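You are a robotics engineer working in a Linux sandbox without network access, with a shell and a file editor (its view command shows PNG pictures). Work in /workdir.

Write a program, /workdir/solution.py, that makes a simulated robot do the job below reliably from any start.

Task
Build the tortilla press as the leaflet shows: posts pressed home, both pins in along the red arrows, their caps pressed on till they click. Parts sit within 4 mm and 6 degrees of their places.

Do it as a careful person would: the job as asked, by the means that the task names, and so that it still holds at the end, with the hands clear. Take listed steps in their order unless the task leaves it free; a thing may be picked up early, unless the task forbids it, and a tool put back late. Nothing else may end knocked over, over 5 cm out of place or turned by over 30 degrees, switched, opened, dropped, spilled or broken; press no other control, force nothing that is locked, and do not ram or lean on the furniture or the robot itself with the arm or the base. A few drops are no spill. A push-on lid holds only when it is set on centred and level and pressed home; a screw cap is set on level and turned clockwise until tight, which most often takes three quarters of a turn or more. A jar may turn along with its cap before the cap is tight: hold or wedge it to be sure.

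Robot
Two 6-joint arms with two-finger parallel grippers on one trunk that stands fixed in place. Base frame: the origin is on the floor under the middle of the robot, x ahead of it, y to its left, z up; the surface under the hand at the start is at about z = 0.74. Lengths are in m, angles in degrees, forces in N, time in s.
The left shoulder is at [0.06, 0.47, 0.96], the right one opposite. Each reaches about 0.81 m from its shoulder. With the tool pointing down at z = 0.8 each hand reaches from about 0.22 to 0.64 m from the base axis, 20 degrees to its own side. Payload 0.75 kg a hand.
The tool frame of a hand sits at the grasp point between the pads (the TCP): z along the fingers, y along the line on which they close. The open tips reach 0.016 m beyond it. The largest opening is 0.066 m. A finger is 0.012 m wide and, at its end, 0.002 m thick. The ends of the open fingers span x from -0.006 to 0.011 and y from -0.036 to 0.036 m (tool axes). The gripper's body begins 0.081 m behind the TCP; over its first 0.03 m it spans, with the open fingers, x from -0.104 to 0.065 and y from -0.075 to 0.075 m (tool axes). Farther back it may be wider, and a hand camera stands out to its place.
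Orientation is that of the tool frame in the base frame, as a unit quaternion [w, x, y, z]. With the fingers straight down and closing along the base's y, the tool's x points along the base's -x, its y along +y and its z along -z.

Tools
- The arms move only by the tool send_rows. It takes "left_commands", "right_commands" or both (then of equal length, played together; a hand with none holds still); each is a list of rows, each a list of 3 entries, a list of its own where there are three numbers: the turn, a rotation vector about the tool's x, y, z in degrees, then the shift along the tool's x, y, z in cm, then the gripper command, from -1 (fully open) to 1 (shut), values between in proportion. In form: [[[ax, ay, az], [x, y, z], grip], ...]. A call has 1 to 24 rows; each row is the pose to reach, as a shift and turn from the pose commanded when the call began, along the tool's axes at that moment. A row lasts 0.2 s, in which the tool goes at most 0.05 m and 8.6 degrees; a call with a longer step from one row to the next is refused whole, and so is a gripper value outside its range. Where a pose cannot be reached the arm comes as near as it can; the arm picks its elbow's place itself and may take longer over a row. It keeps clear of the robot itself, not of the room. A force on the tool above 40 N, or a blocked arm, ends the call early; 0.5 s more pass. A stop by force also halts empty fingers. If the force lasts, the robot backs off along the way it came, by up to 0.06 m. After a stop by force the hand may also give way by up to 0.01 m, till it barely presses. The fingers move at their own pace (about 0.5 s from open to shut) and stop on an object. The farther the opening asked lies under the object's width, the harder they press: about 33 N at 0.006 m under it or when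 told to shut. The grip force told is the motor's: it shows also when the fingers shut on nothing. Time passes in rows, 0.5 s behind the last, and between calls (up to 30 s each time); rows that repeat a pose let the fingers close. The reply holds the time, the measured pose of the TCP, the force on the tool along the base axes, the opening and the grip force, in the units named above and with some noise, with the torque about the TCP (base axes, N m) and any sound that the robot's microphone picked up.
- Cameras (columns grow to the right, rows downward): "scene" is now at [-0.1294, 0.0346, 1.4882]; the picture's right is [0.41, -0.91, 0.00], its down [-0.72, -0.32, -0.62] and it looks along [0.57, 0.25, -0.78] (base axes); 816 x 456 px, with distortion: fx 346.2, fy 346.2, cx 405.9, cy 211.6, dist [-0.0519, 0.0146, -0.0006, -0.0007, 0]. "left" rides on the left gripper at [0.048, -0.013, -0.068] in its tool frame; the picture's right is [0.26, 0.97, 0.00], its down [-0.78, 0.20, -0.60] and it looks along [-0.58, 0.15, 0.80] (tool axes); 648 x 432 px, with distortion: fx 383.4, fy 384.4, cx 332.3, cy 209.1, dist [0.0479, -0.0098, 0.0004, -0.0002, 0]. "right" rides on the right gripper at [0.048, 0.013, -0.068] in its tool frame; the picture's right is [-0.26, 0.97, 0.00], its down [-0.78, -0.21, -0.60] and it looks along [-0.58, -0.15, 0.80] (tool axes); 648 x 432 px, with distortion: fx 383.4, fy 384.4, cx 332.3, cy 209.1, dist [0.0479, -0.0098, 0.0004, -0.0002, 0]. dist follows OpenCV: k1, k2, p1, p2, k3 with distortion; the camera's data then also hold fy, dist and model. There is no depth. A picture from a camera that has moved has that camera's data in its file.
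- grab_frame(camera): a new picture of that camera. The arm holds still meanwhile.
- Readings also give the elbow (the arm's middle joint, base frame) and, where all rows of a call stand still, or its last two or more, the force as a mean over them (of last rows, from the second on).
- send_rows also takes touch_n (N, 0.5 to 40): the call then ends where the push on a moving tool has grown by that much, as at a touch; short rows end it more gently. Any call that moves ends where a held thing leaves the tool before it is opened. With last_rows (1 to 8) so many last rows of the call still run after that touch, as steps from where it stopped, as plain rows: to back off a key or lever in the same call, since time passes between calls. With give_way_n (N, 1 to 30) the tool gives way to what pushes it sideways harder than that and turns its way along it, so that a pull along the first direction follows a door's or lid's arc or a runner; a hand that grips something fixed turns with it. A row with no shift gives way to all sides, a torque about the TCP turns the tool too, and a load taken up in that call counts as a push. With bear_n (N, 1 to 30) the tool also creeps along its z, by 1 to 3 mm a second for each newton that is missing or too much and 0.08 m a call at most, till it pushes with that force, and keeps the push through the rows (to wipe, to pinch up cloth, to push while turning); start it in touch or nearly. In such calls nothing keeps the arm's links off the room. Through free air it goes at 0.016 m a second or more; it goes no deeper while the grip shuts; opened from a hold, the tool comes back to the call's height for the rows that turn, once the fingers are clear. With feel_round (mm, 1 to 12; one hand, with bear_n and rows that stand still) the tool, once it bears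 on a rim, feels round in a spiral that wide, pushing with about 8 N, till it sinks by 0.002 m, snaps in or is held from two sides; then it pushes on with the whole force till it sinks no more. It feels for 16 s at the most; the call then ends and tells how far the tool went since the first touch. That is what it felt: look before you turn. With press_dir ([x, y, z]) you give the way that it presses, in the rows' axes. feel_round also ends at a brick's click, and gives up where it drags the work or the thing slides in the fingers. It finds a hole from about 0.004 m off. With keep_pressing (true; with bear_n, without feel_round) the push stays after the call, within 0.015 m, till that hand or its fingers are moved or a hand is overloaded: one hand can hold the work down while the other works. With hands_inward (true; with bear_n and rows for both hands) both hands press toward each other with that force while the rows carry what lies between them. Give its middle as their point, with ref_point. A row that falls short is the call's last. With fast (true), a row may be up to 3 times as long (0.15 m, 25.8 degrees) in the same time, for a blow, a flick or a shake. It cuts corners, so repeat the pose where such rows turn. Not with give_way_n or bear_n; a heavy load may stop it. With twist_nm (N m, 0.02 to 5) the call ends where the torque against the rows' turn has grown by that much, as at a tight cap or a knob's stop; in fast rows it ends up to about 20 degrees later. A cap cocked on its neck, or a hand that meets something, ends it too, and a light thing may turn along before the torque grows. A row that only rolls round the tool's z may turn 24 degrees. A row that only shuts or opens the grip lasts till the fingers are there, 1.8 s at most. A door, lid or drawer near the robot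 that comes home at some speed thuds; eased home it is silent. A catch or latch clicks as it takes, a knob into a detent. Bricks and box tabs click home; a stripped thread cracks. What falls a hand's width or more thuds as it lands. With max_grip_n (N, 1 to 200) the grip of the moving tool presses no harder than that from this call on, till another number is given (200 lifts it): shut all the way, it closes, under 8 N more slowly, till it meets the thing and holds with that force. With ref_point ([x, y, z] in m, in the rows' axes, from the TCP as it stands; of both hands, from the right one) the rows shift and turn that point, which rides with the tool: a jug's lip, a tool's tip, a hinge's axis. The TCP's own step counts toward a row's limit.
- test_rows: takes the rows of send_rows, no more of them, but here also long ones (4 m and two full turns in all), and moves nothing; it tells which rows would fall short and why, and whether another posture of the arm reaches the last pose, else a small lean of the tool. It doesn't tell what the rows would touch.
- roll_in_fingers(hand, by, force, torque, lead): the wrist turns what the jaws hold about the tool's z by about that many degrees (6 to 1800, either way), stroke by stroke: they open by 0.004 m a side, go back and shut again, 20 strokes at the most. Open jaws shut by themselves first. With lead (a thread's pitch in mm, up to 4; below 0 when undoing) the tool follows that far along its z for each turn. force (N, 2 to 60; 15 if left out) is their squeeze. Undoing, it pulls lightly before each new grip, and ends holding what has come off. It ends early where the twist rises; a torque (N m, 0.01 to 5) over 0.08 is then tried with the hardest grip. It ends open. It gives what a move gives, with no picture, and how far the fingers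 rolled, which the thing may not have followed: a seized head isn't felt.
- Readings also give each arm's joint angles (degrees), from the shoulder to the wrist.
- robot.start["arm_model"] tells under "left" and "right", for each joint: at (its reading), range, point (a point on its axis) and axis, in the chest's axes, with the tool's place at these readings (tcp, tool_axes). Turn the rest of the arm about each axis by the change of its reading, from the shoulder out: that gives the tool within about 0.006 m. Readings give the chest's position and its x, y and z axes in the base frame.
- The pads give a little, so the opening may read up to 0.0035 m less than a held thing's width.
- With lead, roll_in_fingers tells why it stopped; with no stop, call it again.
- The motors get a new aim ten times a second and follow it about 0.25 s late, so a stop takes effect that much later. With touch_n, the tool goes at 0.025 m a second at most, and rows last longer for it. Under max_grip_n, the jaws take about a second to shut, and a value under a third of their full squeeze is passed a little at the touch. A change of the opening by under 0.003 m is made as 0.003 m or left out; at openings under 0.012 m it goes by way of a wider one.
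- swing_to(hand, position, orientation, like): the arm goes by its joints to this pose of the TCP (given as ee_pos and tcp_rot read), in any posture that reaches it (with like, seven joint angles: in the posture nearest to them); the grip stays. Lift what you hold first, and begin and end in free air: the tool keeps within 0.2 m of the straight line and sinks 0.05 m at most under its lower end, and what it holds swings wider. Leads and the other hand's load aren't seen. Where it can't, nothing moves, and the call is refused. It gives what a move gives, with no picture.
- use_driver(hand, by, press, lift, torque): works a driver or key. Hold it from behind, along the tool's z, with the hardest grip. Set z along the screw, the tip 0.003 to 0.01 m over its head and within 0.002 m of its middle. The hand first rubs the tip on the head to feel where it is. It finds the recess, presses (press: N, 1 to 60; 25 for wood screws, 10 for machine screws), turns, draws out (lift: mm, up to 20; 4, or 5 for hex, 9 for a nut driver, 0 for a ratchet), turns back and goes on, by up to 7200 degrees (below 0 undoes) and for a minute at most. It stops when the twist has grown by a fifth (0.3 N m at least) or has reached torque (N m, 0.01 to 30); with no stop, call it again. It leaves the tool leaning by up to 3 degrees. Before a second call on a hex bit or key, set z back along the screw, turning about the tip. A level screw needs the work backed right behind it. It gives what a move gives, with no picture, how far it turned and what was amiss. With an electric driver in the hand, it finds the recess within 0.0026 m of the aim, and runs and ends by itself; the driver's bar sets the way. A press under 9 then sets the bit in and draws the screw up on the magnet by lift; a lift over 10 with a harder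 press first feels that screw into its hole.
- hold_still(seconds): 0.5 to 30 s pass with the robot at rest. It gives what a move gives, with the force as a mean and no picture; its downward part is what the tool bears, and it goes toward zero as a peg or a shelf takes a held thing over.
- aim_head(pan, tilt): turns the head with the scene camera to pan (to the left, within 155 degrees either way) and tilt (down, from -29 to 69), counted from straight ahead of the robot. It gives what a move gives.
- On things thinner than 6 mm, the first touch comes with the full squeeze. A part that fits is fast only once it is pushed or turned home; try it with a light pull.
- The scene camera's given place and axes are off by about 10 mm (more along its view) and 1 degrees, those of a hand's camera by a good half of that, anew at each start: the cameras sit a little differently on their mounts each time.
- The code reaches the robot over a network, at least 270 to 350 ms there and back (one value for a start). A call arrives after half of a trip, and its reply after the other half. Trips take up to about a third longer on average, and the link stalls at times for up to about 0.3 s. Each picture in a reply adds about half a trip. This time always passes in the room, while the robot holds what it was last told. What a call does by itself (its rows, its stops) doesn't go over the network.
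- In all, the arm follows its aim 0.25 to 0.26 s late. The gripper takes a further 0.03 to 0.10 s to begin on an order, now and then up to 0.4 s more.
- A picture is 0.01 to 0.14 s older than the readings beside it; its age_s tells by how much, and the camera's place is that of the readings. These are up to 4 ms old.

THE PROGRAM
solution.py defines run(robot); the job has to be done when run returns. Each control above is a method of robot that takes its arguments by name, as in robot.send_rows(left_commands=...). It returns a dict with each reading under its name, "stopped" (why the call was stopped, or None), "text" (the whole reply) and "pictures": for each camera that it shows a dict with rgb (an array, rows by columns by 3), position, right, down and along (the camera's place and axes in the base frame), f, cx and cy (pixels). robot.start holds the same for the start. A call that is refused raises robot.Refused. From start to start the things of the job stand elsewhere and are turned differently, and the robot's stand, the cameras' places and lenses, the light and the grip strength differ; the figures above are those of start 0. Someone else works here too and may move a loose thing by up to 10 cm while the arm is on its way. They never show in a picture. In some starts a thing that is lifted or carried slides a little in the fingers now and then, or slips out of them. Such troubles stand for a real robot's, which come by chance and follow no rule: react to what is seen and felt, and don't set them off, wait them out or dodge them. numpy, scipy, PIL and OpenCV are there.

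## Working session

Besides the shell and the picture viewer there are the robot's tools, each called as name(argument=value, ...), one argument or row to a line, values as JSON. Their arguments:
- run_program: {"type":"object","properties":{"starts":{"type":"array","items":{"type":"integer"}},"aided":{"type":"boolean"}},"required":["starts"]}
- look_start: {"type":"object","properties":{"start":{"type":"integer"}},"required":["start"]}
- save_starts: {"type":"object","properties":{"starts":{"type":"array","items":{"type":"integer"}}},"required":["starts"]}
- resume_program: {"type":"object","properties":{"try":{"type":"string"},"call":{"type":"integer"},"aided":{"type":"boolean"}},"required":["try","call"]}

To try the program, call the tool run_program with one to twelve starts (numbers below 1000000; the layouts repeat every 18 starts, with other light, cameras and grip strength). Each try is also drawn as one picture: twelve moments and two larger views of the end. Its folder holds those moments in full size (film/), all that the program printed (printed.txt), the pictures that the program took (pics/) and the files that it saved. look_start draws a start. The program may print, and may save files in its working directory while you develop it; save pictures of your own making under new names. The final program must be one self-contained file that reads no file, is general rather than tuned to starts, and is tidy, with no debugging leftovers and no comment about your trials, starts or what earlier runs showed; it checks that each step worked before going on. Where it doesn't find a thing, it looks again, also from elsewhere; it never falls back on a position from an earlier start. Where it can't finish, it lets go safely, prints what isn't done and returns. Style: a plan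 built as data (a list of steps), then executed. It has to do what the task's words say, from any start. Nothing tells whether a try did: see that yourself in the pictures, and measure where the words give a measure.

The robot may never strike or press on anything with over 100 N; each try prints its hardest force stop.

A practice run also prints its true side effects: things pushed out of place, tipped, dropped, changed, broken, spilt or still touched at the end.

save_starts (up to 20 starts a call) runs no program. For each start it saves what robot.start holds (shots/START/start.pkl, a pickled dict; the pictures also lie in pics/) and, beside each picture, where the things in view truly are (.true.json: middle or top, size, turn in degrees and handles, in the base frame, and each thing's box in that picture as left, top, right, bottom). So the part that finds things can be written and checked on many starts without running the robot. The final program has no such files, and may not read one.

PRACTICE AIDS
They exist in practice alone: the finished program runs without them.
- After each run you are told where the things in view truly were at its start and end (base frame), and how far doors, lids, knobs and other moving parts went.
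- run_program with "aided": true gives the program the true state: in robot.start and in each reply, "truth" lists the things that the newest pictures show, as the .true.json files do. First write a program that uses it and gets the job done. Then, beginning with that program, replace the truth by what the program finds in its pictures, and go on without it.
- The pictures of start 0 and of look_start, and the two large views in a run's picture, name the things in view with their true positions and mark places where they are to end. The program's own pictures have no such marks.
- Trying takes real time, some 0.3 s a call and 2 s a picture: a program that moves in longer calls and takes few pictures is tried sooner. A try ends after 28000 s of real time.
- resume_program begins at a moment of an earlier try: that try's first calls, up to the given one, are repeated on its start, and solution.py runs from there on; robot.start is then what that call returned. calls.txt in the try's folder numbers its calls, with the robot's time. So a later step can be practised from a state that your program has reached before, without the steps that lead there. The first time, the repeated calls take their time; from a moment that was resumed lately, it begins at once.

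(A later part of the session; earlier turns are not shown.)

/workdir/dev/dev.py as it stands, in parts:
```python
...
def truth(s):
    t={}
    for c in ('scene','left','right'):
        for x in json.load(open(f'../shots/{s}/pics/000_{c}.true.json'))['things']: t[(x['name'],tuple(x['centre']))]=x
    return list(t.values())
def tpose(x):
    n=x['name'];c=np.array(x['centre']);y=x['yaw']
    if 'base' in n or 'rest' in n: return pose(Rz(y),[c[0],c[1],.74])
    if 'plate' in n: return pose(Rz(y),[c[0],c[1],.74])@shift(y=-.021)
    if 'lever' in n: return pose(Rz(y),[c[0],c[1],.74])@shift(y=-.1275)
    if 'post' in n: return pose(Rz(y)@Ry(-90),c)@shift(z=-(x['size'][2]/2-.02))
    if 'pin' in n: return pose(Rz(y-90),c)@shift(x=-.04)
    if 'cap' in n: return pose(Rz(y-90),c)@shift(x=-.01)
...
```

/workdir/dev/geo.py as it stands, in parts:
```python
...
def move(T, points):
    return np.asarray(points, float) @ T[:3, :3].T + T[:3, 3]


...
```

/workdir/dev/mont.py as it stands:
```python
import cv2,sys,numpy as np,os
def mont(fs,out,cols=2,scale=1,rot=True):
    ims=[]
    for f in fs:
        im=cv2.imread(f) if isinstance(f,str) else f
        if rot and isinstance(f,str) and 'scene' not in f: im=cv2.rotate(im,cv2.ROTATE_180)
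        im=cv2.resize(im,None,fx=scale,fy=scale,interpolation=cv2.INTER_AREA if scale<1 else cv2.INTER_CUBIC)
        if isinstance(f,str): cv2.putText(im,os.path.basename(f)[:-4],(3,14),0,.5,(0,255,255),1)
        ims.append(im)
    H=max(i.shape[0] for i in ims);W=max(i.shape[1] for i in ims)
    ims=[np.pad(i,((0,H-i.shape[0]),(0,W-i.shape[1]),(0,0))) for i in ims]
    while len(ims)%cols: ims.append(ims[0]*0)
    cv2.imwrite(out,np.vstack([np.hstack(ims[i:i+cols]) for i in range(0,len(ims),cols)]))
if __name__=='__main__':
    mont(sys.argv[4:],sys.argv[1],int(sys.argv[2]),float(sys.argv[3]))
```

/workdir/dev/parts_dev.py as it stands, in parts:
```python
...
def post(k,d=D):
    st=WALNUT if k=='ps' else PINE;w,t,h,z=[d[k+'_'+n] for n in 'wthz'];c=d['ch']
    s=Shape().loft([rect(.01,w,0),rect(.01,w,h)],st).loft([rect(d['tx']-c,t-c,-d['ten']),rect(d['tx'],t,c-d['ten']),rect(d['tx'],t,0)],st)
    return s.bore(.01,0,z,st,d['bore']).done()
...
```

```bash
cd /workdir; cat dev/parts_dev.py dev/see.py
```

```text
from shapes import *
D=dict(sx=.029,sy=.112,mw=.0104,ml_s=.0144,ml_t=.0122,a0=.080,a1=.060,a2=.044,aw=.0035,ah=.009,bx=.085,by=.138,
 ps_w=.018,ps_t=.014,ps_h=.048,ps_z=.031,pt_w=.016,pt_t=.012,pt_h=.070,pt_z=.053,ten=.020,tx=.0099,ch=.002,bore=.0055,
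 pl_y=.085,pl_z=.020,pl_b=.0015,rib=.018,rib0=-.07,rib1=.127,rib_z=.042,pl_hy=.112,pl_hz=.031,rib_b=.001,
 lv0=-.015,lv1=.17,lv2=.21,lv3=.265,lv4=.270,lw=.018,lw2=.012,lw3=.008,lh=.022,lhz=.011,lb=.001,
 hd=.014,hr=.011,sr=.005,sl=.094,pch=.002,cr=.011,cl=.020,chole=.0055,rz=.005,
 fx0=-.002,fx1=.010,fz=.016,fy=0.0,ft=.002,fX0=-.012,fX1=.024,fY=.004,fT=.024)
def base(d=D):
    s=Shape().loft([rect(d['bx'],d['by'],0),rect(d['bx'],d['by'],.034)],OAK,.003)
    for y,l in ((d['sy'],d['ml_s']),(-d['sy'],d['ml_t'])):
        for x in (-d['sx'],d['sx']): s.outline(rect(d['mw'],l,.034,y)+(x,0,0),(0,0,1),OPENING,OAK)
        h=[(-d['a0'],d['aw']),(-d['a1'],d['aw']),(-d['a1'],d['ah'])]
        s.outline([(x,y+w,.034) for x,w in h]+[(-d['a2'],y,.034)]+[(x,y-w,.034) for x,w in h[::-1]],(0,0,1),MARK,RED)
    return s.done()
def post(k,d=D):
    st=WALNUT if k=='ps' else PINE;w,t,h,z=[d[k+'_'+n] for n in 'wthz'];c=d['ch']
    s=Shape().loft([rect(.01,w,0),rect(.01,w,h)],st).loft([rect(d['tx']-c,t-c,-d['ten']),rect(d['tx'],t,c-d['ten']),rect(d['tx'],t,0)],st)
    return s.bore(.01,0,z,st,d['bore']).done()
def plate(d=D):
    b=d['pl_b'];y=d['pl_y']
    s=Shape().loft([rect(.085-b,y-b,0),rect(.085,y,b),rect(.085,y,d['pl_z']-b),rect(.085-b,y-b,d['pl_z'])],OAK,.003)
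    s.loft([section(d['rib'],yy,d['pl_z'],d['rib_z']) for yy in (d['rib0'],d['rib1'])],OAK)
    return s.bore(d['rib'],d['pl_hy'],d['pl_hz'],OAK,d['bore']).done()
def lever(d=D):
    s=Shape().loft([section(w,y,0,d['lh']) for w,y in ((d['lw'],d['lv0']),(d['lw'],d['lv1']),(d['lw2'],d['lv2']))],PINE)
    s.loft([section(w,y,0,d['lh']) for w,y in ((d['lw2'],d['lv2']),(d['lw2'],d['lv3']),(d['lw3'],d['lv4']))],PINE)
    return s.bore(d['lw'],0,d['lhz'],PINE,d['bore']).done()
def pin(d=D):
    s=Shape().loft([disc(-d['hd'],d['hr']),disc(0,d['hr'])],BLACK)
    return s.loft([disc(0,d['sr']),disc(d['sl']-d['pch'],d['sr']),disc(d['sl'],d['sr']-d['pch'])],STEEL).done()
def cap(d=D):
    return Shape().loft([disc(0,d['cr']),disc(d['cl'],d['cr'])],RED).done()
def rest(d=D):
    return Shape().loft([rect(.088,.046,0),rect(.088,.046,d['rz'])],PINE,.003).done()
D.update(fx0=-.0025,fx1=.0075,fz=.016,fy=0.0,ft=.001,fX0=-.012,fX1=.017,fY=.0055,fT=.022)
def fingers(op,d=D):
    s=Shape()
    for g in (-1,1):
        w=op/2+d['fy']
        s.loft([[(x0,g*(w+y0),z),(x1,g*(w+y0),z),(x1,g*(w+y0+t),z),(x0,g*(w+y0+t),z)] for x0,x1,y0,t,z in ((d['fx0'],d['fx1'],0,d['ft'],d['fz']),(d['fX0'],d['fX1'],d['fY'],d['fT'],-.034))],BLACK,.001)
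    s.done();r=s.rows;r[:,12]=ROUND;s.rows=r[r[:,2]>(-.02 if op>.03 else -.005)];return s
D.update(fx0=-.0004,fx1=.0098,fz=.0158,fy=-.00007,ft=.001,fX0=-.01795,fX1=.01946,fY=.0047,fT=.0186)
D.update(sx=.029,sy=.112,mw=.0105,ml_s=.0145,ml_t=.0115,a0=.0803,a1=.0603,a2=.0452,aw=.0035,ah=.010,pt_t=.011,tx=.01,pl_b=.0012,lv2=.214,lv3=.2635,lw3=.007,hd=.012,sl=.096,rz=.004,sr=.0049)
from shapes import *
# ---------------------------------------------------------------- pictures

class Picture:
    """One camera frame: its lens, and its brightness and two hues at several scales."""

    def __init__(self, data, white=None):
        self.rgb = np.asarray(data['rgb'], np.float32)
        self.size = np.array(self.rgb.shape[1::-1])
        self.focal = np.array([data['f'], data.get('fy', data['f'])])
        self.centre = np.array([data['cx'], data['cy']])
        self.dist = np.array(data.get('dist', np.zeros(5)), float)
        u, _, v = np.linalg.svd(np.array([data['right'], data['down'], data['along']]).T)
        self.told = pose(u @ v, data['position'])
        self.hidden = np.zeros(self.rgb.shape[:2], np.uint8)
        self.floor = 0.06 * float(np.percentile(self.rgb[::4, ::4], 80)) + 2
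        self.white = np.zeros(3, np.float32) if white is None else white
        self._maps = {}

    def tones(self, rgb):
        r, g, b = np.moveaxis(np.log(rgb + self.floor), -1, 0)
        return np.stack([(r + g + b) / 3, r - b, g - (r + b) / 2], -1) - self.white

    def map(self, blur):
        if blur not in self._maps:
            self._maps[blur] = cv2.GaussianBlur(self.tones(cv2.GaussianBlur(self.rgb, (0, 0), 0.7)), (0, 0), blur)
        return self._maps[blur]

    def project(self, points):
        xy = points[..., :2] / np.maximum(points[..., 2:], 0.004)
        k1, k2, p1, p2 = self.dist[:4]
        r2 = np.minimum(np.sum(xy * xy, -1), 2.5)
        x, y = np.clip(xy[..., 0], -2, 2), np.clip(xy[..., 1], -2, 2)
        skew = np.stack([2 * p1 * x * y + p2 * (r2 + 2 * x * x), p1 * (r2 + 2 * y * y) + 2 * p2 * x * y], -1)
        return (xy * (1 + k1 * r2 + k2 * r2 * r2)[..., None] + skew) * self.focal + self.centre

    def rays(self, pixels):
        K = np.array([[self.focal[0], 0, self.centre[0]], [0, self.focal[1], self.centre[1]], [0, 0, 1]])
        xy = cv2.undistortPoints(np.asarray(pixels, float).reshape(-1, 1, 2), K, self.dist)[:, 0]
        return np.c_[xy, np.ones(len(xy))]

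    def index(self, uv):
        """Flat pixel indices, and whether each is in plain view."""
        u, v = np.rint(uv[..., 0]).astype(int), np.rint(uv[..., 1]).astype(int)
        w, h = self.size
        flat = np.clip(v, 0, h - 1) * w + np.clip(u, 0, w - 1)
        return flat, (u > 1) & (v > 1) & (u < w - 2) & (v < h - 2) & (self.hidden.ravel()[flat] == 0)


def blocked(points, solids, slack=0.0003):
    """Which points (camera frame) lie behind one of the solids."""
    out = np.zeros(len(points), bool)
    for planes in solids:
        along = points @ planes[:, :3].T
        room = planes[:, 3] - slack
        with np.errstate(divide='ignore', invalid='ignore'):
            t = room / along
        enter = np.where(along < 0, t, 0).max(1)
        leave = np.where(along > 0, t, 1).min(1)
        out |= np.maximum(enter, 0) < np.minimum(leave, 1)
    return out


def solids_at(shape, T):
    out = []
    for planes in shape.solids:
        n = planes[:, :3] @ T[:3, :3].T
        out.append(np.c_[n, planes[:, 3] + n @ T[:3, 3]])
    return out


class Edges:
    """The edge points of a shape that a picture should show, with the shape at T in the camera's frame."""

    def __init__(self, picture, shape, T, screens=(), margin=0.0, pitch=3.0, pick=None):
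        rows = shape.rows
        eye = inv(T)[:3, 3]
        sight = unit(eye - rows[:, :3])
        f1, f2 = np.sum(sight * rows[:, 6:9], 1), np.sum(sight * rows[:, 9:12], 1)
        kind = rows[:, 12]
        rim = (f1 > 0) != (f2 > 0)
        use = np.where(kind >= OPENING, f1 > 0.25, rim | ((kind == SHARP) & (np.minimum(f1, f2) > 0.1)))
        index = np.flatnonzero(use) if pick is None else pick
        points = move(T, rows[index, :3])
        uv = picture.project(points)
        step = (picture.project(move(T, rows[index, :3] + 0.01 * rows[index, 3:6])) - uv) * 100
        length = norm(step, axis=1)
        if pick is None:
            keep = (points[:, 2] > 0.012) & (uv > -margin).all(1) & (uv < picture.size + margin).all(1)
            keep &= np.diff(np.floor(np.cumsum(np.minimum(length, pitch)) / pitch + 1e-6), prepend=0) > 0
            keep[keep] = ~blocked(points[keep], solids_at(shape, T))
            keep[keep] = ~blocked(points[keep], screens, -0.0005)
            index, points, uv, step, length = index[keep], points[keep], uv[keep], step[keep], length[keep]
        rows = rows[index]
        self.index, self.uv, self.kind, self.stuff = index, uv, rows[:, 12].astype(int), rows[:, 13].astype(int)
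        self.rim = rim[index] & (self.kind < OPENING)
        self.length = np.maximum(length, pitch)
        outward = np.where((self.kind >= OPENING)[:, None], rows[:, 9:12], rows[:, 6:9] + rows[:, 9:12])
        normal = unit(step[:, ::-1] * (1, -1))
        away = picture.project(move(T, rows[:, :3] + 1e-5 * outward)) - uv
        self.normal = normal * np.where(np.sum(normal * away, 1) < 0, -1, 1)[:, None]
        steps = [np.broadcast_to(e, rows[:, :3].shape) for e in np.eye(3)] + [np.cross(e, rows[:, :3]) for e in np.eye(3)]
        self.jacobian = np.stack([(picture.project(move(T, rows[:, :3] + 1e-6 * s)) - uv) * 1e6 for s in steps], -1)


# Hues (red over blue, green over both) of each material, counted from the table's, with their spread.
HUES = np.array([[1.20, 0.0], [1.05, 0.05], [0.80, -0.12], [1.40, -0.60], [0.42, 0.0], [0.42, 0.0]], np.float32)
SPREAD = np.array([[0.40, 0.20], [0.40, 0.20], [0.35, 0.20], [0.55, 0.30], [0.40, 0.25], [0.35, 0.20]], np.float32)


def likeness(tones, stuff):
    d = np.sum(((tones[..., 1:] - HUES[stuff]) / SPREAD[stuff]) ** 2, -1)
    return 1 / (1 + (d / 2) ** 2)


def evidence(inner, outer, edges):
    """How much the tones on the two sides look like each edge: 0 to 1."""
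    d = outer - inner
    light = np.where(edges.kind == OPENING, np.maximum(d[..., 0], 0), np.where(edges.kind == MARK, 0, d[..., 0]))
    hue = np.where(edges.kind == OPENING, 0, np.where(edges.kind == MARK, 3 * np.maximum(d[..., 2], 0) ** 2,
                                                      d[..., 1] ** 2 + 2 * d[..., 2] ** 2))
    contrast = light * light + 2 * hue
    own = np.where((edges.kind == OPENING)[:, None], outer, inner)
    return contrast / (contrast + 0.08) * (0.15 + 0.85 * likeness(own, edges.stuff))


UNSEEN = 0.35


def agreement(picture, edges, uv, reach):
    """Evidence for each edge point when it lies at uv, looked for within the reach in pixels."""
    tones = picture.map(max(0.5, reach / 2)).reshape(-1, 3)
    a, seen_a = picture.index(uv - reach * edges.normal)
    b, seen_b = picture.index(uv + reach * edges.normal)
    return np.where(seen_a & seen_b, evidence(tones[a], tones[b], edges), UNSEEN)


def root(cov):
    w, v = np.linalg.eigh(cov)
    return v * np.sqrt(np.maximum(w, 1e-16))


def search(picture, shape, T, cov, screens, rng):
    """Annealed search within the given uncertainty; returns a few likely poses."""
    L = root(cov)
    edges = Edges(picture, shape, T, screens)
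    if len(edges.uv) < 6:
        edges = Edges(picture, shape, T, screens, 60)
    if len(edges.uv) < 6:
        return [T]
    spread = float(np.sqrt(np.mean(np.sum((edges.jacobian @ L) ** 2, (1, 2)))))
    if spread < 1.0:
        return [T]
    extent = float(np.sqrt(np.sum(np.var(edges.uv, 0))))
    stages = [r for r in (10, 6, 3.5, 2) if r <= max(2, min(1.2 * spread, extent / 5))]
    z = np.zeros((1, 6))
    for stage, reach in enumerate(stages):
        edges = Edges(picture, shape, T @ twist(L @ z[0]), screens, 2 * spread if stage == 0 else 30)
        if len(edges.uv) > 170:
            edges = Edges(picture, shape, T @ twist(L @ z[0]), screens, pick=np.sort(rng.choice(
                edges.index, 170, False, unit_sum(np.where(edges.kind >= OPENING, 2.5, 1.0)))))
        if len(edges.uv) < 6:
            break
        J = edges.jacobian @ L
        across = np.einsum('nk,nkj->nj', edges.normal, J)
        stride = root(inv(across.T @ across / len(across) / reach ** 2 + 2 * np.eye(6)))
        points = shape.rows[edges.index, :3]

        def merit(z):
            steps = z @ L.T
            R = T[:3, :3] @ Rotation.from_rotvec(steps[:, 3:]).as_matrix()
            uv = picture.project((points @ R.transpose(0, 2, 1) + move(T, steps[:, None, :3])).astype(np.float32))
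            worth = min(len(points), 100) * 0.9
            return worth * agreement(picture, edges, uv, reach).mean(1) - 0.5 * np.sum(z * z, 1)

        if stage == 0:
            count = int(np.clip(150 * (spread / reach) ** 2, 150, 2500))
            z = np.vstack([z, 1.15 * rng.standard_normal((count, 6))])
        score = merit(z)
        keep = 10 if stage == 0 else 4
        chosen = []
        for i in np.argsort(-score)[:300]:
            if all(np.sqrt(np.mean((across @ (z[i] - z[j])) ** 2)) > 0.7 * reach for j in chosen):
                chosen.append(i)
                if len(chosen) == keep:
                    break
        z, score = z[chosen], score[chosen]
        for scale in (1.0, 0.7, 0.5, 0.4, 0.3):
            tries = z[:, None] + scale * rng.standard_normal((len(z), 24, 6)) @ stride.T * 0.6
            scores = merit(tries.reshape(-1, 6)).reshape(len(z), -1)
            weights = np.exp(np.minimum(scores - scores.max(1, keepdims=True), 0) / 1.5)
            mean = np.einsum('ct,ctj->cj', weights / weights.sum(1, keepdims=True), tries)
            tries = np.concatenate([tries, mean[:, None], z[:, None]], 1)
            scores = np.c_[scores, merit(mean), score]
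            z, score = tries[np.arange(len(z)), scores.argmax(1)], scores.max(1)
        order = np.argsort(-score)
        z, score = z[order], score[order]
    return [T @ twist(L @ v) for v in z[:2]]


def unit_sum(w):
    return w / w.sum()


def measure(picture, edges, reach):
    """Offset of the nearest fitting edge along each point's normal, its evidence, and whether it is in view."""
    offsets = np.arange(-reach - 2, reach + 2.01, 0.5)
    tangent = edges.normal[:, ::-1] * (1, -1)
    line = edges.uv[:, None] + offsets[:, None] * edges.normal[:, None]
    rgb = 0
    for side in (-1.5, 0, 1.5):
        at = (line + side * tangent[:, None]).astype(np.float32)
        rgb = rgb + cv2.remap(picture.rgb, at[..., 0], at[..., 1], cv2.INTER_LINEAR, borderMode=cv2.BORDER_REPLICATE) / 3
    rgb = cv2.GaussianBlur(rgb, (5, 1), 1.0)
    tones = picture.tones(rgb).transpose(1, 0, 2)
    strength = evidence(tones[:-8], tones[8:], edges).T
    slope = norm(rgb[:, 5:-3] - rgb[:, 3:-5], axis=2)
    offsets = offsets[4:-4]
    peak = np.zeros(slope.shape, bool)
    peak[:, 1:-1] = (slope[:, 1:-1] >= slope[:, :-2]) & (slope[:, 1:-1] > slope[:, 2:])
    worth = peak * strength * np.sqrt(slope / (slope.max(1, keepdims=True) + 1e-6)) * np.exp(-0.5 * (offsets / (0.7 * reach)) ** 2)
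    i, k = np.arange(len(slope)), np.clip(worth.argmax(1), 1, len(offsets) - 2)
    a, b, c = slope[i, k - 1], slope[i, k], slope[i, k + 1]
    found = offsets[k] + 0.5 * np.clip(0.5 * (a - c) / np.minimum(a - 2 * b + c, -1e-6), -0.5, 0.5)
    seen = picture.index(edges.uv - 2 * edges.normal)[1] & picture.index(edges.uv + 2 * edges.normal)[1]
    return found, strength[i, k] * peak[i, k] * seen, seen


class Fit:
    """A shape's pose in a picture, refined on its edges, with what the picture tells about it."""

    def __init__(self, picture, shape, T, prior, cov, screens):
        self.T, self.info, self.pull = T, np.zeros((6, 6)), np.zeros(6)
        self.seen, self.support, self.share, self.merit = 0, 0.0, 0.0, -np.inf
        precision = inv(cov + 1e-13 * np.eye(6))
        for reach, soft in ((4, 2.0), (3, 1.2), (2.5, 0.8), (2.5, 0.7)):
            edges = Edges(picture, shape, self.T, screens)
            if len(edges.uv) < 6:
                return
            found, strength, seen = measure(picture, edges, reach)
            J = np.einsum('nk,nkj->nj', edges.normal, edges.jacobian)
            off = twist_of(inv(prior) @ self.T)
            step = np.zeros(6)
            for _ in range(4):
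                miss = found - J @ step
                near = 1 / (1 + (miss / soft) ** 2) ** 2
                w = np.clip(1.6 * strength - 0.25, 0, 1) * near * np.minimum(edges.length, 12) / 12 / 0.5 ** 2
                self.info = J.T @ (J * w[:, None])
                self.pull = J.T @ (w * found)
                step = np.linalg.solve(self.info + precision, self.pull - precision @ off)
            self.T = self.T @ twist(step)
            self.pull = self.pull - self.info @ step
        good = np.clip(2.5 * strength - 0.25, 0, 1) / (1 + (miss / 1.3) ** 4)
        count = seen * np.where(edges.rim | (edges.kind >= OPENING), 1, 0.4) * edges.length / 3
        self.edges, self.good = edges, good
        self.seen, self.support = float(count.sum()), float(count @ good)
        self.share = self.support / max(self.seen, 1)
        off = twist_of(inv(prior) @ self.T)
        self.surprise = float(off @ precision @ off)
        self.merit = 0.6 * (self.support - 0.4 * self.seen) - 0.5 * self.surprise


def locate(picture, shape, T, cov, screens, rng):
    return max((Fit(picture, shape, start, T, cov, screens) for start in search(picture, shape, T, cov, screens, rng)),
               key=lambda fit: fit.merit)
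```

```bash
cd /workdir; cat dev/dev.py dev/rec.py dev/util.py; cat dev/e3.py
```

```text
from util import loadpic,meas,q6,SG,fk,ik
import util,pickle,glob,json,time
from see import *
import see
from parts_dev import *
from mont import mont
see.HUES[:]=[[.92,.03],[.78,.05],[.66,-.07],[1.25,-.35],[.25,0],[.27,0]]
see.SPREAD[:]=[[.33,.13],[.33,.13],[.3,.13],[.5,.25],[.35,.15],[.28,.15]]
rng=np.random.default_rng(0)
MOUNT={'left':pose(turn((-31.1,-23.95,72.53)),(.048,-.0128,-.0683)),'right':pose(turn((-25.65,-33.36,100.9)),(.048,.0128,-.0683))}
def mkpic(d):
    if isinstance(d,str): d=loadpic(d)
    p=Picture(d);m=p.tones(cv2.GaussianBlur(p.rgb,(0,0),2)[::4,::4]);sel=m[...,1]<np.percentile(m[...,1],10)+.03
    p.white=np.median(m[sel],0)*np.float32([0,1,1]);p.white[1]=min(p.white[1],-.2);return p
def diag(t,r): return np.diag(np.r_[np.ones(3)*t,np.radians(np.ones(3)*r)]**2)
def draw(p,fits,s=1,gain=1.3):
    im=cv2.resize(cv2.convertScaleAbs(p.rgb[:,:,::-1],alpha=gain),None,fx=s,fy=s,interpolation=cv2.INTER_CUBIC)
    for f in fits:
        if not hasattr(f,'edges'): continue
        for uv,g in zip(f.edges.uv,f.good):
            x,y=np.rint((uv+.5)*s-.5).astype(int)
            if 0<=x<im.shape[1] and 0<=y<im.shape[0]: im[y:y+1+(s>1),x:x+1+(s>1)]=(0,255,0) if g>.4 else (255,0,255)
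    return im if p.size[0]>700 else cv2.rotate(im,cv2.ROTATE_180)
def calib(groups,names,iters=4,verbose=True):
    """groups: list of dict(T,prior,cov,views=[(picture,shapefn,screens)])"""
    for it in range(iters):
        H=np.eye(len(names))/.005**2;b=np.zeros(len(names));cache={};rr=[]
        for g in groups:
            A=[];B=[];r=[];W=[]
            for p,fn,scr in g['views']:
                key=fn
                if key not in cache: cache[key]=[fn(D)]+[fn(dict(D,**{n:D[n]+1e-7})) for n in names]
                sh=cache[key];e=Edges(p,sh[0],g['T'],scr)
                if len(e.uv)<6: continue
                f,st,seen=measure(p,e,4 if it<2 else 2.5)
                A.append(np.einsum('nk,nkj->nj',e.normal,e.jacobian))
                B.append(np.stack([np.sum((p.project(move(g['T'],s.rows[e.index,:3]))-e.uv)*e.normal,1)*1e7 if len(s.rows)==len(sh[0].rows) else np.zeros(len(f)) for s in sh[1:]],1))
                r.append(f);W.append(np.clip(1.6*st-.25,0,1)/(1+(f/(2.5 if it<2 else 1))**2)**2)
            if not A: continue
            A,B,r,W=[np.concatenate(x) for x in (A,B,r,W)];B[abs(B)>1e5]=0;Pi=inv(g['cov']+1e-13*np.eye(6));off=twist_of(inv(g['prior'])@g['T'])
            Haa=A.T@(A*W[:,None])+Pi;Hab=A.T@(B*W[:,None]);ga=A.T@(W*r)-Pi@off
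            H+=B.T@(B*W[:,None])-Hab.T@np.linalg.solve(Haa,Hab);b+=B.T@(W*r)-Hab.T@np.linalg.solve(Haa,ga)
            g['sys']=(Haa,Hab,ga);rr.append(np.sqrt(np.sum(W*r*r)/W.sum()))
        x=np.linalg.solve(H,b)
        for n,v in zip(names,x): D[n]+=v
        for g in groups:
            if 'sys' in g: Haa,Hab,ga=g['sys'];g['T']=g['T']@twist(np.linalg.solve(Haa,ga-Hab@x))
    sd=np.sqrt(np.diag(inv(H)))
    print('rms',np.round(np.mean(rr),2),' '.join(f'{n}={D[n]*1000:.2f}({s*1000:.2f})' for n,s in zip(names,sd)))
def runpics(run):
    L=pickle.load(open(run+'/log.pkl','rb'));fs=sorted(f for f in glob.glob(run+'/pics/*.png') if '/000_' not in f);out=[];last=L[0][2];k=0
    for n,a,r,tag in L[1:]:
        if 'left_ee_pos' in r: last=r
        if n=='grab_frame': out.append((fs[k],a['camera'],last,tag));k+=1
    return L,out
def finger_mask(p,Tct,op,grow=3):
    m=np.zeros(p.hidden.shape,np.uint8)
    for g in (-1,1):
        w=op/2
        secs=[(-.0004,.0098,0,.001,.0158),(-.018,.0195,.0047,.0186,-.034),(-.018,.0275,.0047,.031,-.039),(-.026,.033,.006,.034,-.05),(-.03,.033,.007,.034,-.075)]
        rings=np.array([[(x0,g*(w+y0),z),(x1,g*(w+y0),z),(x1,g*(w+y0+t),z),(x0,g*(w+y0+t),z)] for x0,x1,y0,t,z in secs])
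        for a,b in zip(rings[:-1],rings[1:]):
            X=np.vstack([a,b]);X=(X[:,None,None]+np.linspace(0,1,8)[:,None]*(X[None,:,None]-X[:,None,None])).reshape(-1,3)
            X=move(Tct,X);X=X[X[:,2]>.005]
            if len(X)>3: cv2.fillConvexPoly(m,cv2.convexHull(np.rint(p.project(X)).astype(np.int32)),1)
    p.hidden=cv2.dilate(m,np.ones((2*grow+1,)*2,np.uint8))
def mounts(st):
    M={}
    for h in SG:
        f=locate(mkpic(st['pictures'][h]),fingers(.0659),inv(MOUNT[h]),diag(.005,.4),(),rng);M[h]=inv(f.T)
    return M
def truth(s):
    t={}
    for c in ('scene','left','right'):
        for x in json.load(open(f'../shots/{s}/pics/000_{c}.true.json'))['things']: t[(x['name'],tuple(x['centre']))]=x
    return list(t.values())
def tpose(x):
    n=x['name'];c=np.array(x['centre']);y=x['yaw']
    if 'base' in n or 'rest' in n: return pose(Rz(y),[c[0],c[1],.74])
    if 'plate' in n: return pose(Rz(y),[c[0],c[1],.74])@shift(y=-.021)
    if 'lever' in n: return pose(Rz(y),[c[0],c[1],.74])@shift(y=-.1275)
    if 'post' in n: return pose(Rz(y)@Ry(-90),c)@shift(z=-(x['size'][2]/2-.02))
    if 'pin' in n: return pose(Rz(y-90),c)@shift(x=-.04)
    if 'cap' in n: return pose(Rz(y-90),c)@shift(x=-.01)
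def camcov(Tco,t,r):
    A=adjoint(inv(Tco));return A@diag(t,r)@A.T
import pickle
class Rec:
    def __init__(s,robot):
        s.r=robot;s.log=[];s.start=robot.start;s.Refused=robot.Refused;s.last=robot.start;s.tag=None
        s.log.append(('start',{},s.strip(robot.start),None))
    def strip(s,r):
        d={k:v for k,v in r.items() if k!='pictures'}
        d['pictures']={c:{k:v for k,v in p.items() if k!='rgb'} for c,p in r.get('pictures',{}).items()}
        return d
    def __getattr__(s,n):
        def f(**k):
            r=getattr(s.r,n)(**k);s.log.append((n,k,s.strip(r),s.tag))
            if 'left_ee_pos' in r: s.last=r
            return r
        return f
    def save(s): pickle.dump(s.log,open('log.pkl','wb'))
import cv2,json,numpy as np,pickle,glob
from kin import *
def loadpic(f):
    d=json.load(open(f[:-4]+'.json'));d['rgb']=cv2.imread(f)[:,:,::-1].copy();return d
def campose(d):
    R=np.array([d['right'],d['down'],d['along']]).T;u,_,v=np.linalg.svd(R);return pose(u@v,d['position'])
def K(d): return np.array([[d['f'],0,d['cx']],[0,d['fy'],d['cy']],[0,0,1]]),np.array(d['dist'],float)
def zoom(f,x0,y0,x1,y1,s=4,rot=True,step=10,gain=1):
    im=cv2.imread(f)
    if rot: im=cv2.rotate(im,cv2.ROTATE_180)
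    c=cv2.resize(cv2.convertScaleAbs(im[y0:y1,x0:x1],alpha=gain),None,fx=s,fy=s,interpolation=cv2.INTER_CUBIC)
    return c
def run(robot):
    robot=Rec(robot)
    try: go(robot)
    finally: robot.save()
CAMP={'left':np.array([.048,-.013,-.068]),'right':np.array([.048,.013,-.068])}
LIM=np.array([[-175,175],[-104,70],[2,178],[-175,175],[-105,126],[-175,175]])
def go(robot):
    rng=np.random.default_rng(int(robot.start['left_ee_pos'][0]*1e4))
    b=[t for t in robot.start['truth'] if 'base' in t['name']][0]
    def sw(h,T):
        q=ik(h,T)
        try:
            return robot.swing_to(hand=h,position=T[:3,3].tolist(),orientation=quat(T[:3,:3]),like=[q[0],q[1],0,q[2],q[3],q[4],q[5]])
        except robot.Refused as e:
            print('refused',e)
    park={h:pose(DOWN,[0.27,-SG[h]*0.52,1.0]) for h in SG}
    for h in SG: sw(h,park[h])
    robot.aim_head(pan=0,tilt=55)
    robot.grab_frame(camera='scene')
    for h in SG:
        sw(h,pose(Rz(SG[h]*30)@Ry(15)@DOWN,[0.55,-SG[h]*0.5,.9]))
        for g in (-1,-.3,.4,1):
            r=robot.send_rows(**{h+'_commands':[[[0,0,0],[0,0,0],g]]*3}); robot.grab_frame(camera=h)
        r=robot.send_rows(**{h+'_commands':[[[0,0,0],[0,0,0],-1]]*3})
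        n=0
        while n<18:
            p=np.array(b['centre'])+[rng.uniform(-.09,.09),rng.uniform(-.03,.03),.017]
            az=rng.uniform(-180,180);R=Rz(az)@Ry(-rng.uniform(0,55))@Rz(rng.uniform(-180,180))@DOWN
            a=np.array([-.55,-.15*SG[h],.82]);a/=np.linalg.norm(a)
            T=pose(R,p-R@(a*rng.uniform(.2,.33)+CAMP[h]))
            q=ik(h,T)
            if q is None or (q<LIM[:,0]+8).any() or (q>LIM[:,1]-8).any() or q[2]<25 or abs(q[4])<15: continue
            if T[2,3]<.87 or T[0,3]>.56 or T[0,3]<.27 or (R@a)[2]>-.55: continue
            if sw(h,T): robot.grab_frame(camera=h); n+=1
        sw(h,pose(DOWN,[0.33,-SG[h]*0.3,1.0]))
        sw(h,park[h])
```

View /workdir/start0/pics/000_scene.png

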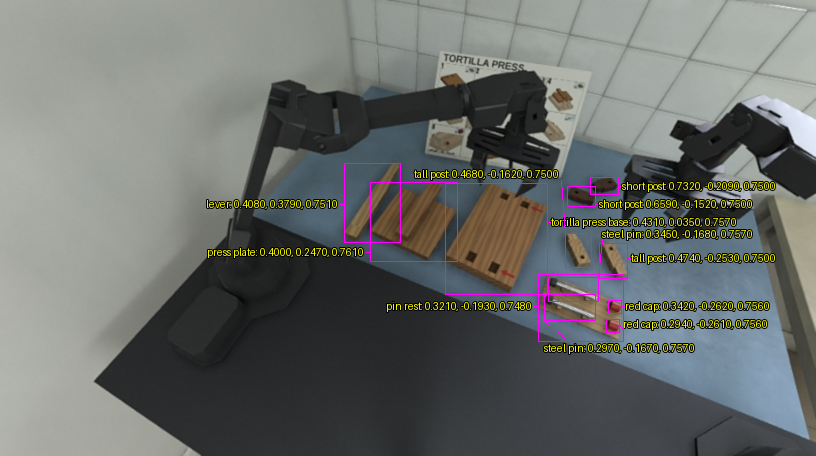

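```bash
cd /workdir; ls runs runs/*|head -80; cat shots/0/pics/000_scene.true.json | head -60; cat dev/c3.py dev/c5.py
```

```text
runs:
002_start3
003_start2
004_start2
005_start13
005_start4
005_start5

runs/002_start3:
calls.txt
film
film.png
pics
printed.txt
solution.py

runs/003_start2:
calls.txt
film
film.png
log.pkl
pics
printed.txt
solution.py

runs/004_start2:
calls.txt
film
film.png
log.pkl
pics
printed.txt
solution.py

runs/005_start13:
calls.txt
film
film.png
log.pkl
pics
printed.txt
solution.py

runs/005_start4:
calls.txt
film
film.png
log.pkl
pics
printed.txt
solution.py

runs/005_start5:
calls.txt
film
film.png
log.pkl
pics
printed.txt
solution.py
{"time_s": 0.0, "things": [{"name": "tortilla press base", "centre": [0.431, 0.035, 0.757], "size": [0.17, 0.276, 0.034], "yaw": 83.0, "tilt": 0, "foot_top_z": [0.74, 0.774], "box": [445, 183, 547, 294]}, {"name": "press plate", "centre": [0.4, 0.247, 0.761], "size": [0.17, 0.212, 0.042], "yaw": -95.0, "tilt": 0, "foot_top_z": [0.74, 0.782], "box": [370, 182, 457, 261]}, {"name": "lever", "centre": [0.408, 0.379, 0.751], "size": [0.036, 0.285, 0.022], "yaw": -89.0, "tilt": 0, "foot_top_z": [0.74, 0.762], "box": [344, 163, 400, 242]}, {"name": "steel pin", "centre": [0.345, -0.168, 0.757], "size": [0.022, 0.022, 0.108], "yaw": -2.0, "tilt": 90, "foot_top_z": [0.745, 0.769], "box": [548, 277, 598, 301]}, {"name": "steel pin", "centre": [0.297, -0.167, 0.757], "size": [0.022, 0.022, 0.108], "yaw": -2.0, "tilt": 90, "foot_top_z": [0.745, 0.769], "box": [544, 294, 595, 320]}, {"name": "short post", "centre": [0.732, -0.209, 0.75], "size": [0.02, 0.036, 0.068], "yaw": 130.0, "tilt": 90, "foot_top_z": [0.74, 0.76], "box": [590, 177, 618, 194]}, {"name": "short post", "centre": [0.659, -0.152, 0.75], "size": [0.02, 0.036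, 0.068], "yaw": -94.0, "tilt": 90, "foot_top_z": [0.74, 0.76], "box": [567, 186, 595, 206]}, {"name": "tall post", "centre": [0.468, -0.162, 0.75], "size": [0.02, 0.032, 0.09], "yaw": 30.0, "tilt": 90, "foot_top_z": [0.74, 0.76], "box": [565, 233, 591, 267]}, {"name": "tall post", "centre": [0.474, -0.253, 0.75], "size": [0.02, 0.032, 0.09], "yaw": -153.0, "tilt": 90, "foot_top_z": [0.74, 0.76], "box": [599, 243, 627, 278]}, {"name": "red cap", "centre": [0.342, -0.262, 0.756], "size": [0.022, 0.022, 0.02], "yaw": -2.0, "tilt": 90, "foot_top_z": [0.744, 0.768], "box": [608, 300, 621, 313]}, {"name": "red cap", "centre": [0.294, -0.261, 0.756], "size": [0.022, 0.022, 0.02], "yaw": -2.0, "tilt": 90, "foot_top_z": [0.744, 0.768], "box": [606, 319, 619, 332]}, {"name": "pin rest", "centre": [0.321, -0.193, 0.748], "size": [0.176, 0.092, 0.016], "yaw": -92.0, "tilt": 0, "foot_top_z": [0.74, 0.756], "box": [538, 274, 623, 341]}]}from dev import *
from scipy.optimize import least_squares
G=[g for g in pickle.load(open('G.pkl','rb')) if 'base' in g['name'] and g['fit'][0]>.75 and g['fit'][1]>200]
import kin
np.set_printoptions(suppress=True,linewidth=200)
def axes(h,q):
    s=SG[h];S=np.array([.06,-s*.47,.96]);A=Rz(s*q[0]);E=S+A@Ry(q[1]-kin.AU)@[kin.LU,0,0];F=A@Ry(q[1]+q[2]-90);W=E+F[:,0]*.3;H=F@Rx(s*q[3]);H2=H@Ry(q[4])
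    return np.array([S,S,E,W,W,W]),np.array([[0,0,s],A[:,1],A[:,1],s*F[:,0],H[:,1],s*H2[:,0]])
for g in G:
    h=g['h'];q=g['q'];o,a=axes(h,q);c=move(g['Tt'],[-.015,0,-.1]);g['tau']=np.sum(np.cross(c-o,[0,0,-1])*a,1);g['o']=o;g['a']=a
    g['J']=adjoint(inv(g['Tt']))@np.c_[np.cross(o,a),a].T*np.pi/180
def feats(g,m):
    J=g['J'];F=[J]
    if 'g' in m: F.append(J[:,1:5]*(g['tau'][1:5]*[2,3,20,20]))
    if 's' in m: F.append(J[:,3:6]*np.sign(g['tau'][3:6]))
    if 't' in m: F.append(np.diag([.001]*3+[.0175]*3)[:,:5])
    if 'p' in m: F.append(np.diag([.001]*3+[.0175]*3)[:,:3])
    if 'b' in m: F.append(adjoint(inv(g['Tt'])@shift(*g['o'][0]))@np.diag([.001]*3+[.0175]*3)[:,:5])
    if 'l' in m: F.append(np.array([np.r_[g['Tt'][:3,:3].T@unit(g['o'][i+1]-g['o'][i]),0,0,0] for i in (1,2)]).T*.001)
    if 'k' in m: F.append(J*(g['q']-[50,40,60,0,70,0])/90)
    if 'c' in m: F+= [J*np.sin(np.radians(g['q'])),J*np.cos(np.radians(g['q']))]
    return np.hstack(F)
for m in ['','g','s','p','t','b','l','k','c','gp','gt','gk','gtb','gtbk']:
  out=[]
  for s in (4,5,13):
    gs=[g for g in G if g['s']==s];Tb=tpose([x for x in truth(s) if 'base' in x['name']][0]);n=feats(gs[0],m).shape[1]
    def res(x,raw=False):
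        o=[];B=Tb@pose(Rz(x[2]),[x[0]/1e3,x[1]/1e3,0])
        for g in gs:
            xx=x[3:3+n] if g['h']=='left' else x[3+n:];T=g['Tt']@inv(fk(g['h'],g['q']))@fk(g['h'],g['q']+xx[:6])@twist(feats(g,m)[:,6:]@xx[6:])
            o.append(twist_of(inv(T)@B@inv(g['T'])@inv(g['M']))*[1e3,1e3,1e3,57.3,57.3,57.3])
        o=np.array(o)
        return o if raw else np.r_[(o/[.5,.5,.5,.1,.1,.1]).ravel(),x[:3]/.4,x[3:]/5]
    r=least_squares(res,np.zeros(3+2*n),loss='soft_l1');out.append(res(r.x,True))
    if m in ('','g','gp','gt'): print('   ',s,np.round(r.x[:3],1),np.round(r.x[3:3+n],1),np.round(r.x[3+n:],1))
  print(m or 'offsets',np.round(np.vstack(out).std(0),2))
from dev import *
import kin
np.set_printoptions(suppress=True,linewidth=200)
def axes(h,q):
    s=SG[h];S=np.array([.06,-s*.47,.96]);A=Rz(s*q[0]);E=S+A@Ry(q[1]-kin.AU)@[kin.LU,0,0];F=A@Ry(q[1]+q[2]-90);W=E+F[:,0]*.3;H=F@Rx(s*q[3]);H2=H@Ry(q[4])
    return np.array([S,S,E,W,W,W]),np.array([[0,0,s],A[:,1],A[:,1],s*F[:,0],H[:,1],s*H2[:,0]])
def tau(r,h):
    q=q6(r,h);o,a=axes(h,q);p=np.array(r[h+'_ee_pos']);return np.sum((np.cross(p-o,r[h+'_ft_force'])+r[h+'_ft_torque'])*a,1)
L=pickle.load(open('../runs/003_start2/log.pkl','rb'));h='right'
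E=np.array([np.r_[q6(r,h)-ik(h,tag),tau(r,h)] for n,a,r,tag in L if n=='send_rows'])
for j in range(6):
    c=np.polyfit(np.radians(E[:,j]),E[:,6+j],1);print(j,c.round(2),np.std(E[:,6+j]-np.polyval(c,np.radians(E[:,j]))).round(2),E[:,j].min().round(2),E[:,j].max().round(2),E[:,6+j].min().round(2),E[:,6+j].max().round(2))
for s in (4,5,13):
  L=pickle.load(open(f'../runs/005_start{s}/log.pkl','rb'));last=L[0][2];R=[]
  for n,a,r,tag in L[1:]:
    if n=='swing_to':
        h=a['hand'];qc=ik(h,pose(kin.unquat(a['orientation']),a['position']));q=q6(r,h);o,ax=axes(h,q);c=move(fk(h,q),[-.015,0,-.1])
        R.append(np.r_[SG[h],q-q6(last,h),q-qc,np.sum(np.cross(c-o,[0,0,-1])*ax,1),tau(r,h)])
    if 'left_ee_pos' in r: last=r
  R=np.array(R)
  for sg in (-1,1):
    o=f'{s} {sg}'
    for j in range(6):
        X=R[(R[:,0]==sg)&(abs(R[:,1+j])>4)];d=np.sign(X[:,1+j]);g=X[:,13+j];A=np.c_[d*0+1,d]
        if j in(1,2,3,4): A=np.c_[g,d*(g if j<3 else 1)]
        c=np.linalg.lstsq(A,X[:,7+j],rcond=None)[0];o+=f' | {c.round(2)} {np.std(X[:,7+j]-A@c):.2f}'
    print(o)
X=R[R[:,0]==1];print(X[np.argsort(X[:,14])][:,[2,8,14,20,3,9,15,21]].round(2))
```

```bash
cd /workdir; ls runs/002_start3/pics runs/004_start2/pics | head -60; cat > dev/lay.py <<'E'
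from dev import *
import matplotlib
E
python3 -c "import matplotlib; print(matplotlib.__version__)"; cd dev; python3 - <<'E'
from dev import *
ims=[]
for s in range(18):
    im=np.full((360,440,3),255,np.uint8)
    f=lambda p:(int(220-p[1]*350),int(360-(p[0]-.0)*350))
    for x in truth(s):
        T=tpose(x);n=x['name']
        sh={'base':base,'plate':plate,'lever':lever,'short':lambda:post('ps'),'tall':lambda:post('pt'),'steel':pin,'cap':cap,'rest':rest}
        k=[k for k in sh if k in n]
        if not k: continue
        k=k[0];S=sh[k]()
        col={'short':(0,60,120),'tall':(0,180,220),'cap':(0,0,255),'steel':(90,90,90)}.get(k,(60,130,180))
        for c in S.corners:
            cv2.polylines(im,[cv2.convexHull(np.array([f(p) for p in move(T,c)]))],True,col,1)
        if k=='base':
            for y in(-.112,.112): cv2.arrowedLine(im,f(move(T,[-.08,y,0])),f(move(T,[-.02,y,0])),(0,0,255) if y>0 else (255,0,255),1,tipLength=.3)
    for sy in(-.47,.47): cv2.circle(im,f((.06,sy)),4,(0,0,0),-1)
    cv2.putText(im,str(s),(5,20),0,.7,(0,0,0),2);ims.append(im[40:])
    cv2.putText(ims[-1],str(s),(5,20),0,.7,(0,0,0),2)
cv2.imwrite('/tmp/lay.png',np.vstack([np.hstack(ims[i:i+4]+[ims[0]*0]*(4-len(ims[i:i+4]))) for i in range(0,18,4)]))
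E
```

```text
runs/002_start3/pics:
000_left.json
000_left.png
000_right.json
000_right.png
000_scene.json
000_scene.png
003_left.json
003_left.png
005_left.json
005_left.png
008_left.json
008_left.png
010_left.json
010_left.png
012_left.json
012_left.png
015_scene.json
015_scene.png

runs/004_start2/pics:
000_left.json
000_left.png
000_right.json
000_right.png
000_scene.json
000_scene.png
003_right.json
003_right.png
006_right.json
006_right.png
008_right.json
008_right.png
011_right.json
011_right.png
013_right.json
013_right.png
015_right.json
015_right.png
018_right.json
018_right.png
020_right.json
020_right.png
023_right.json
023_right.png
025_right.json
025_right.png
029_left.json
029_left.png
032_left.json
032_left.png
034_left.json
034_left.png
037_left.json
037_left.png
039_left.json
039_left.png
042_left.json
042_left.pngTraceback (most recent call last):
  File "<string>", line 1, in <module>
    import matplotlib; print(matplotlib.__version__)
    ^^^^^^^^^^^^^^^^^
ModuleNotFoundError: No module named 'matplotlib'
```

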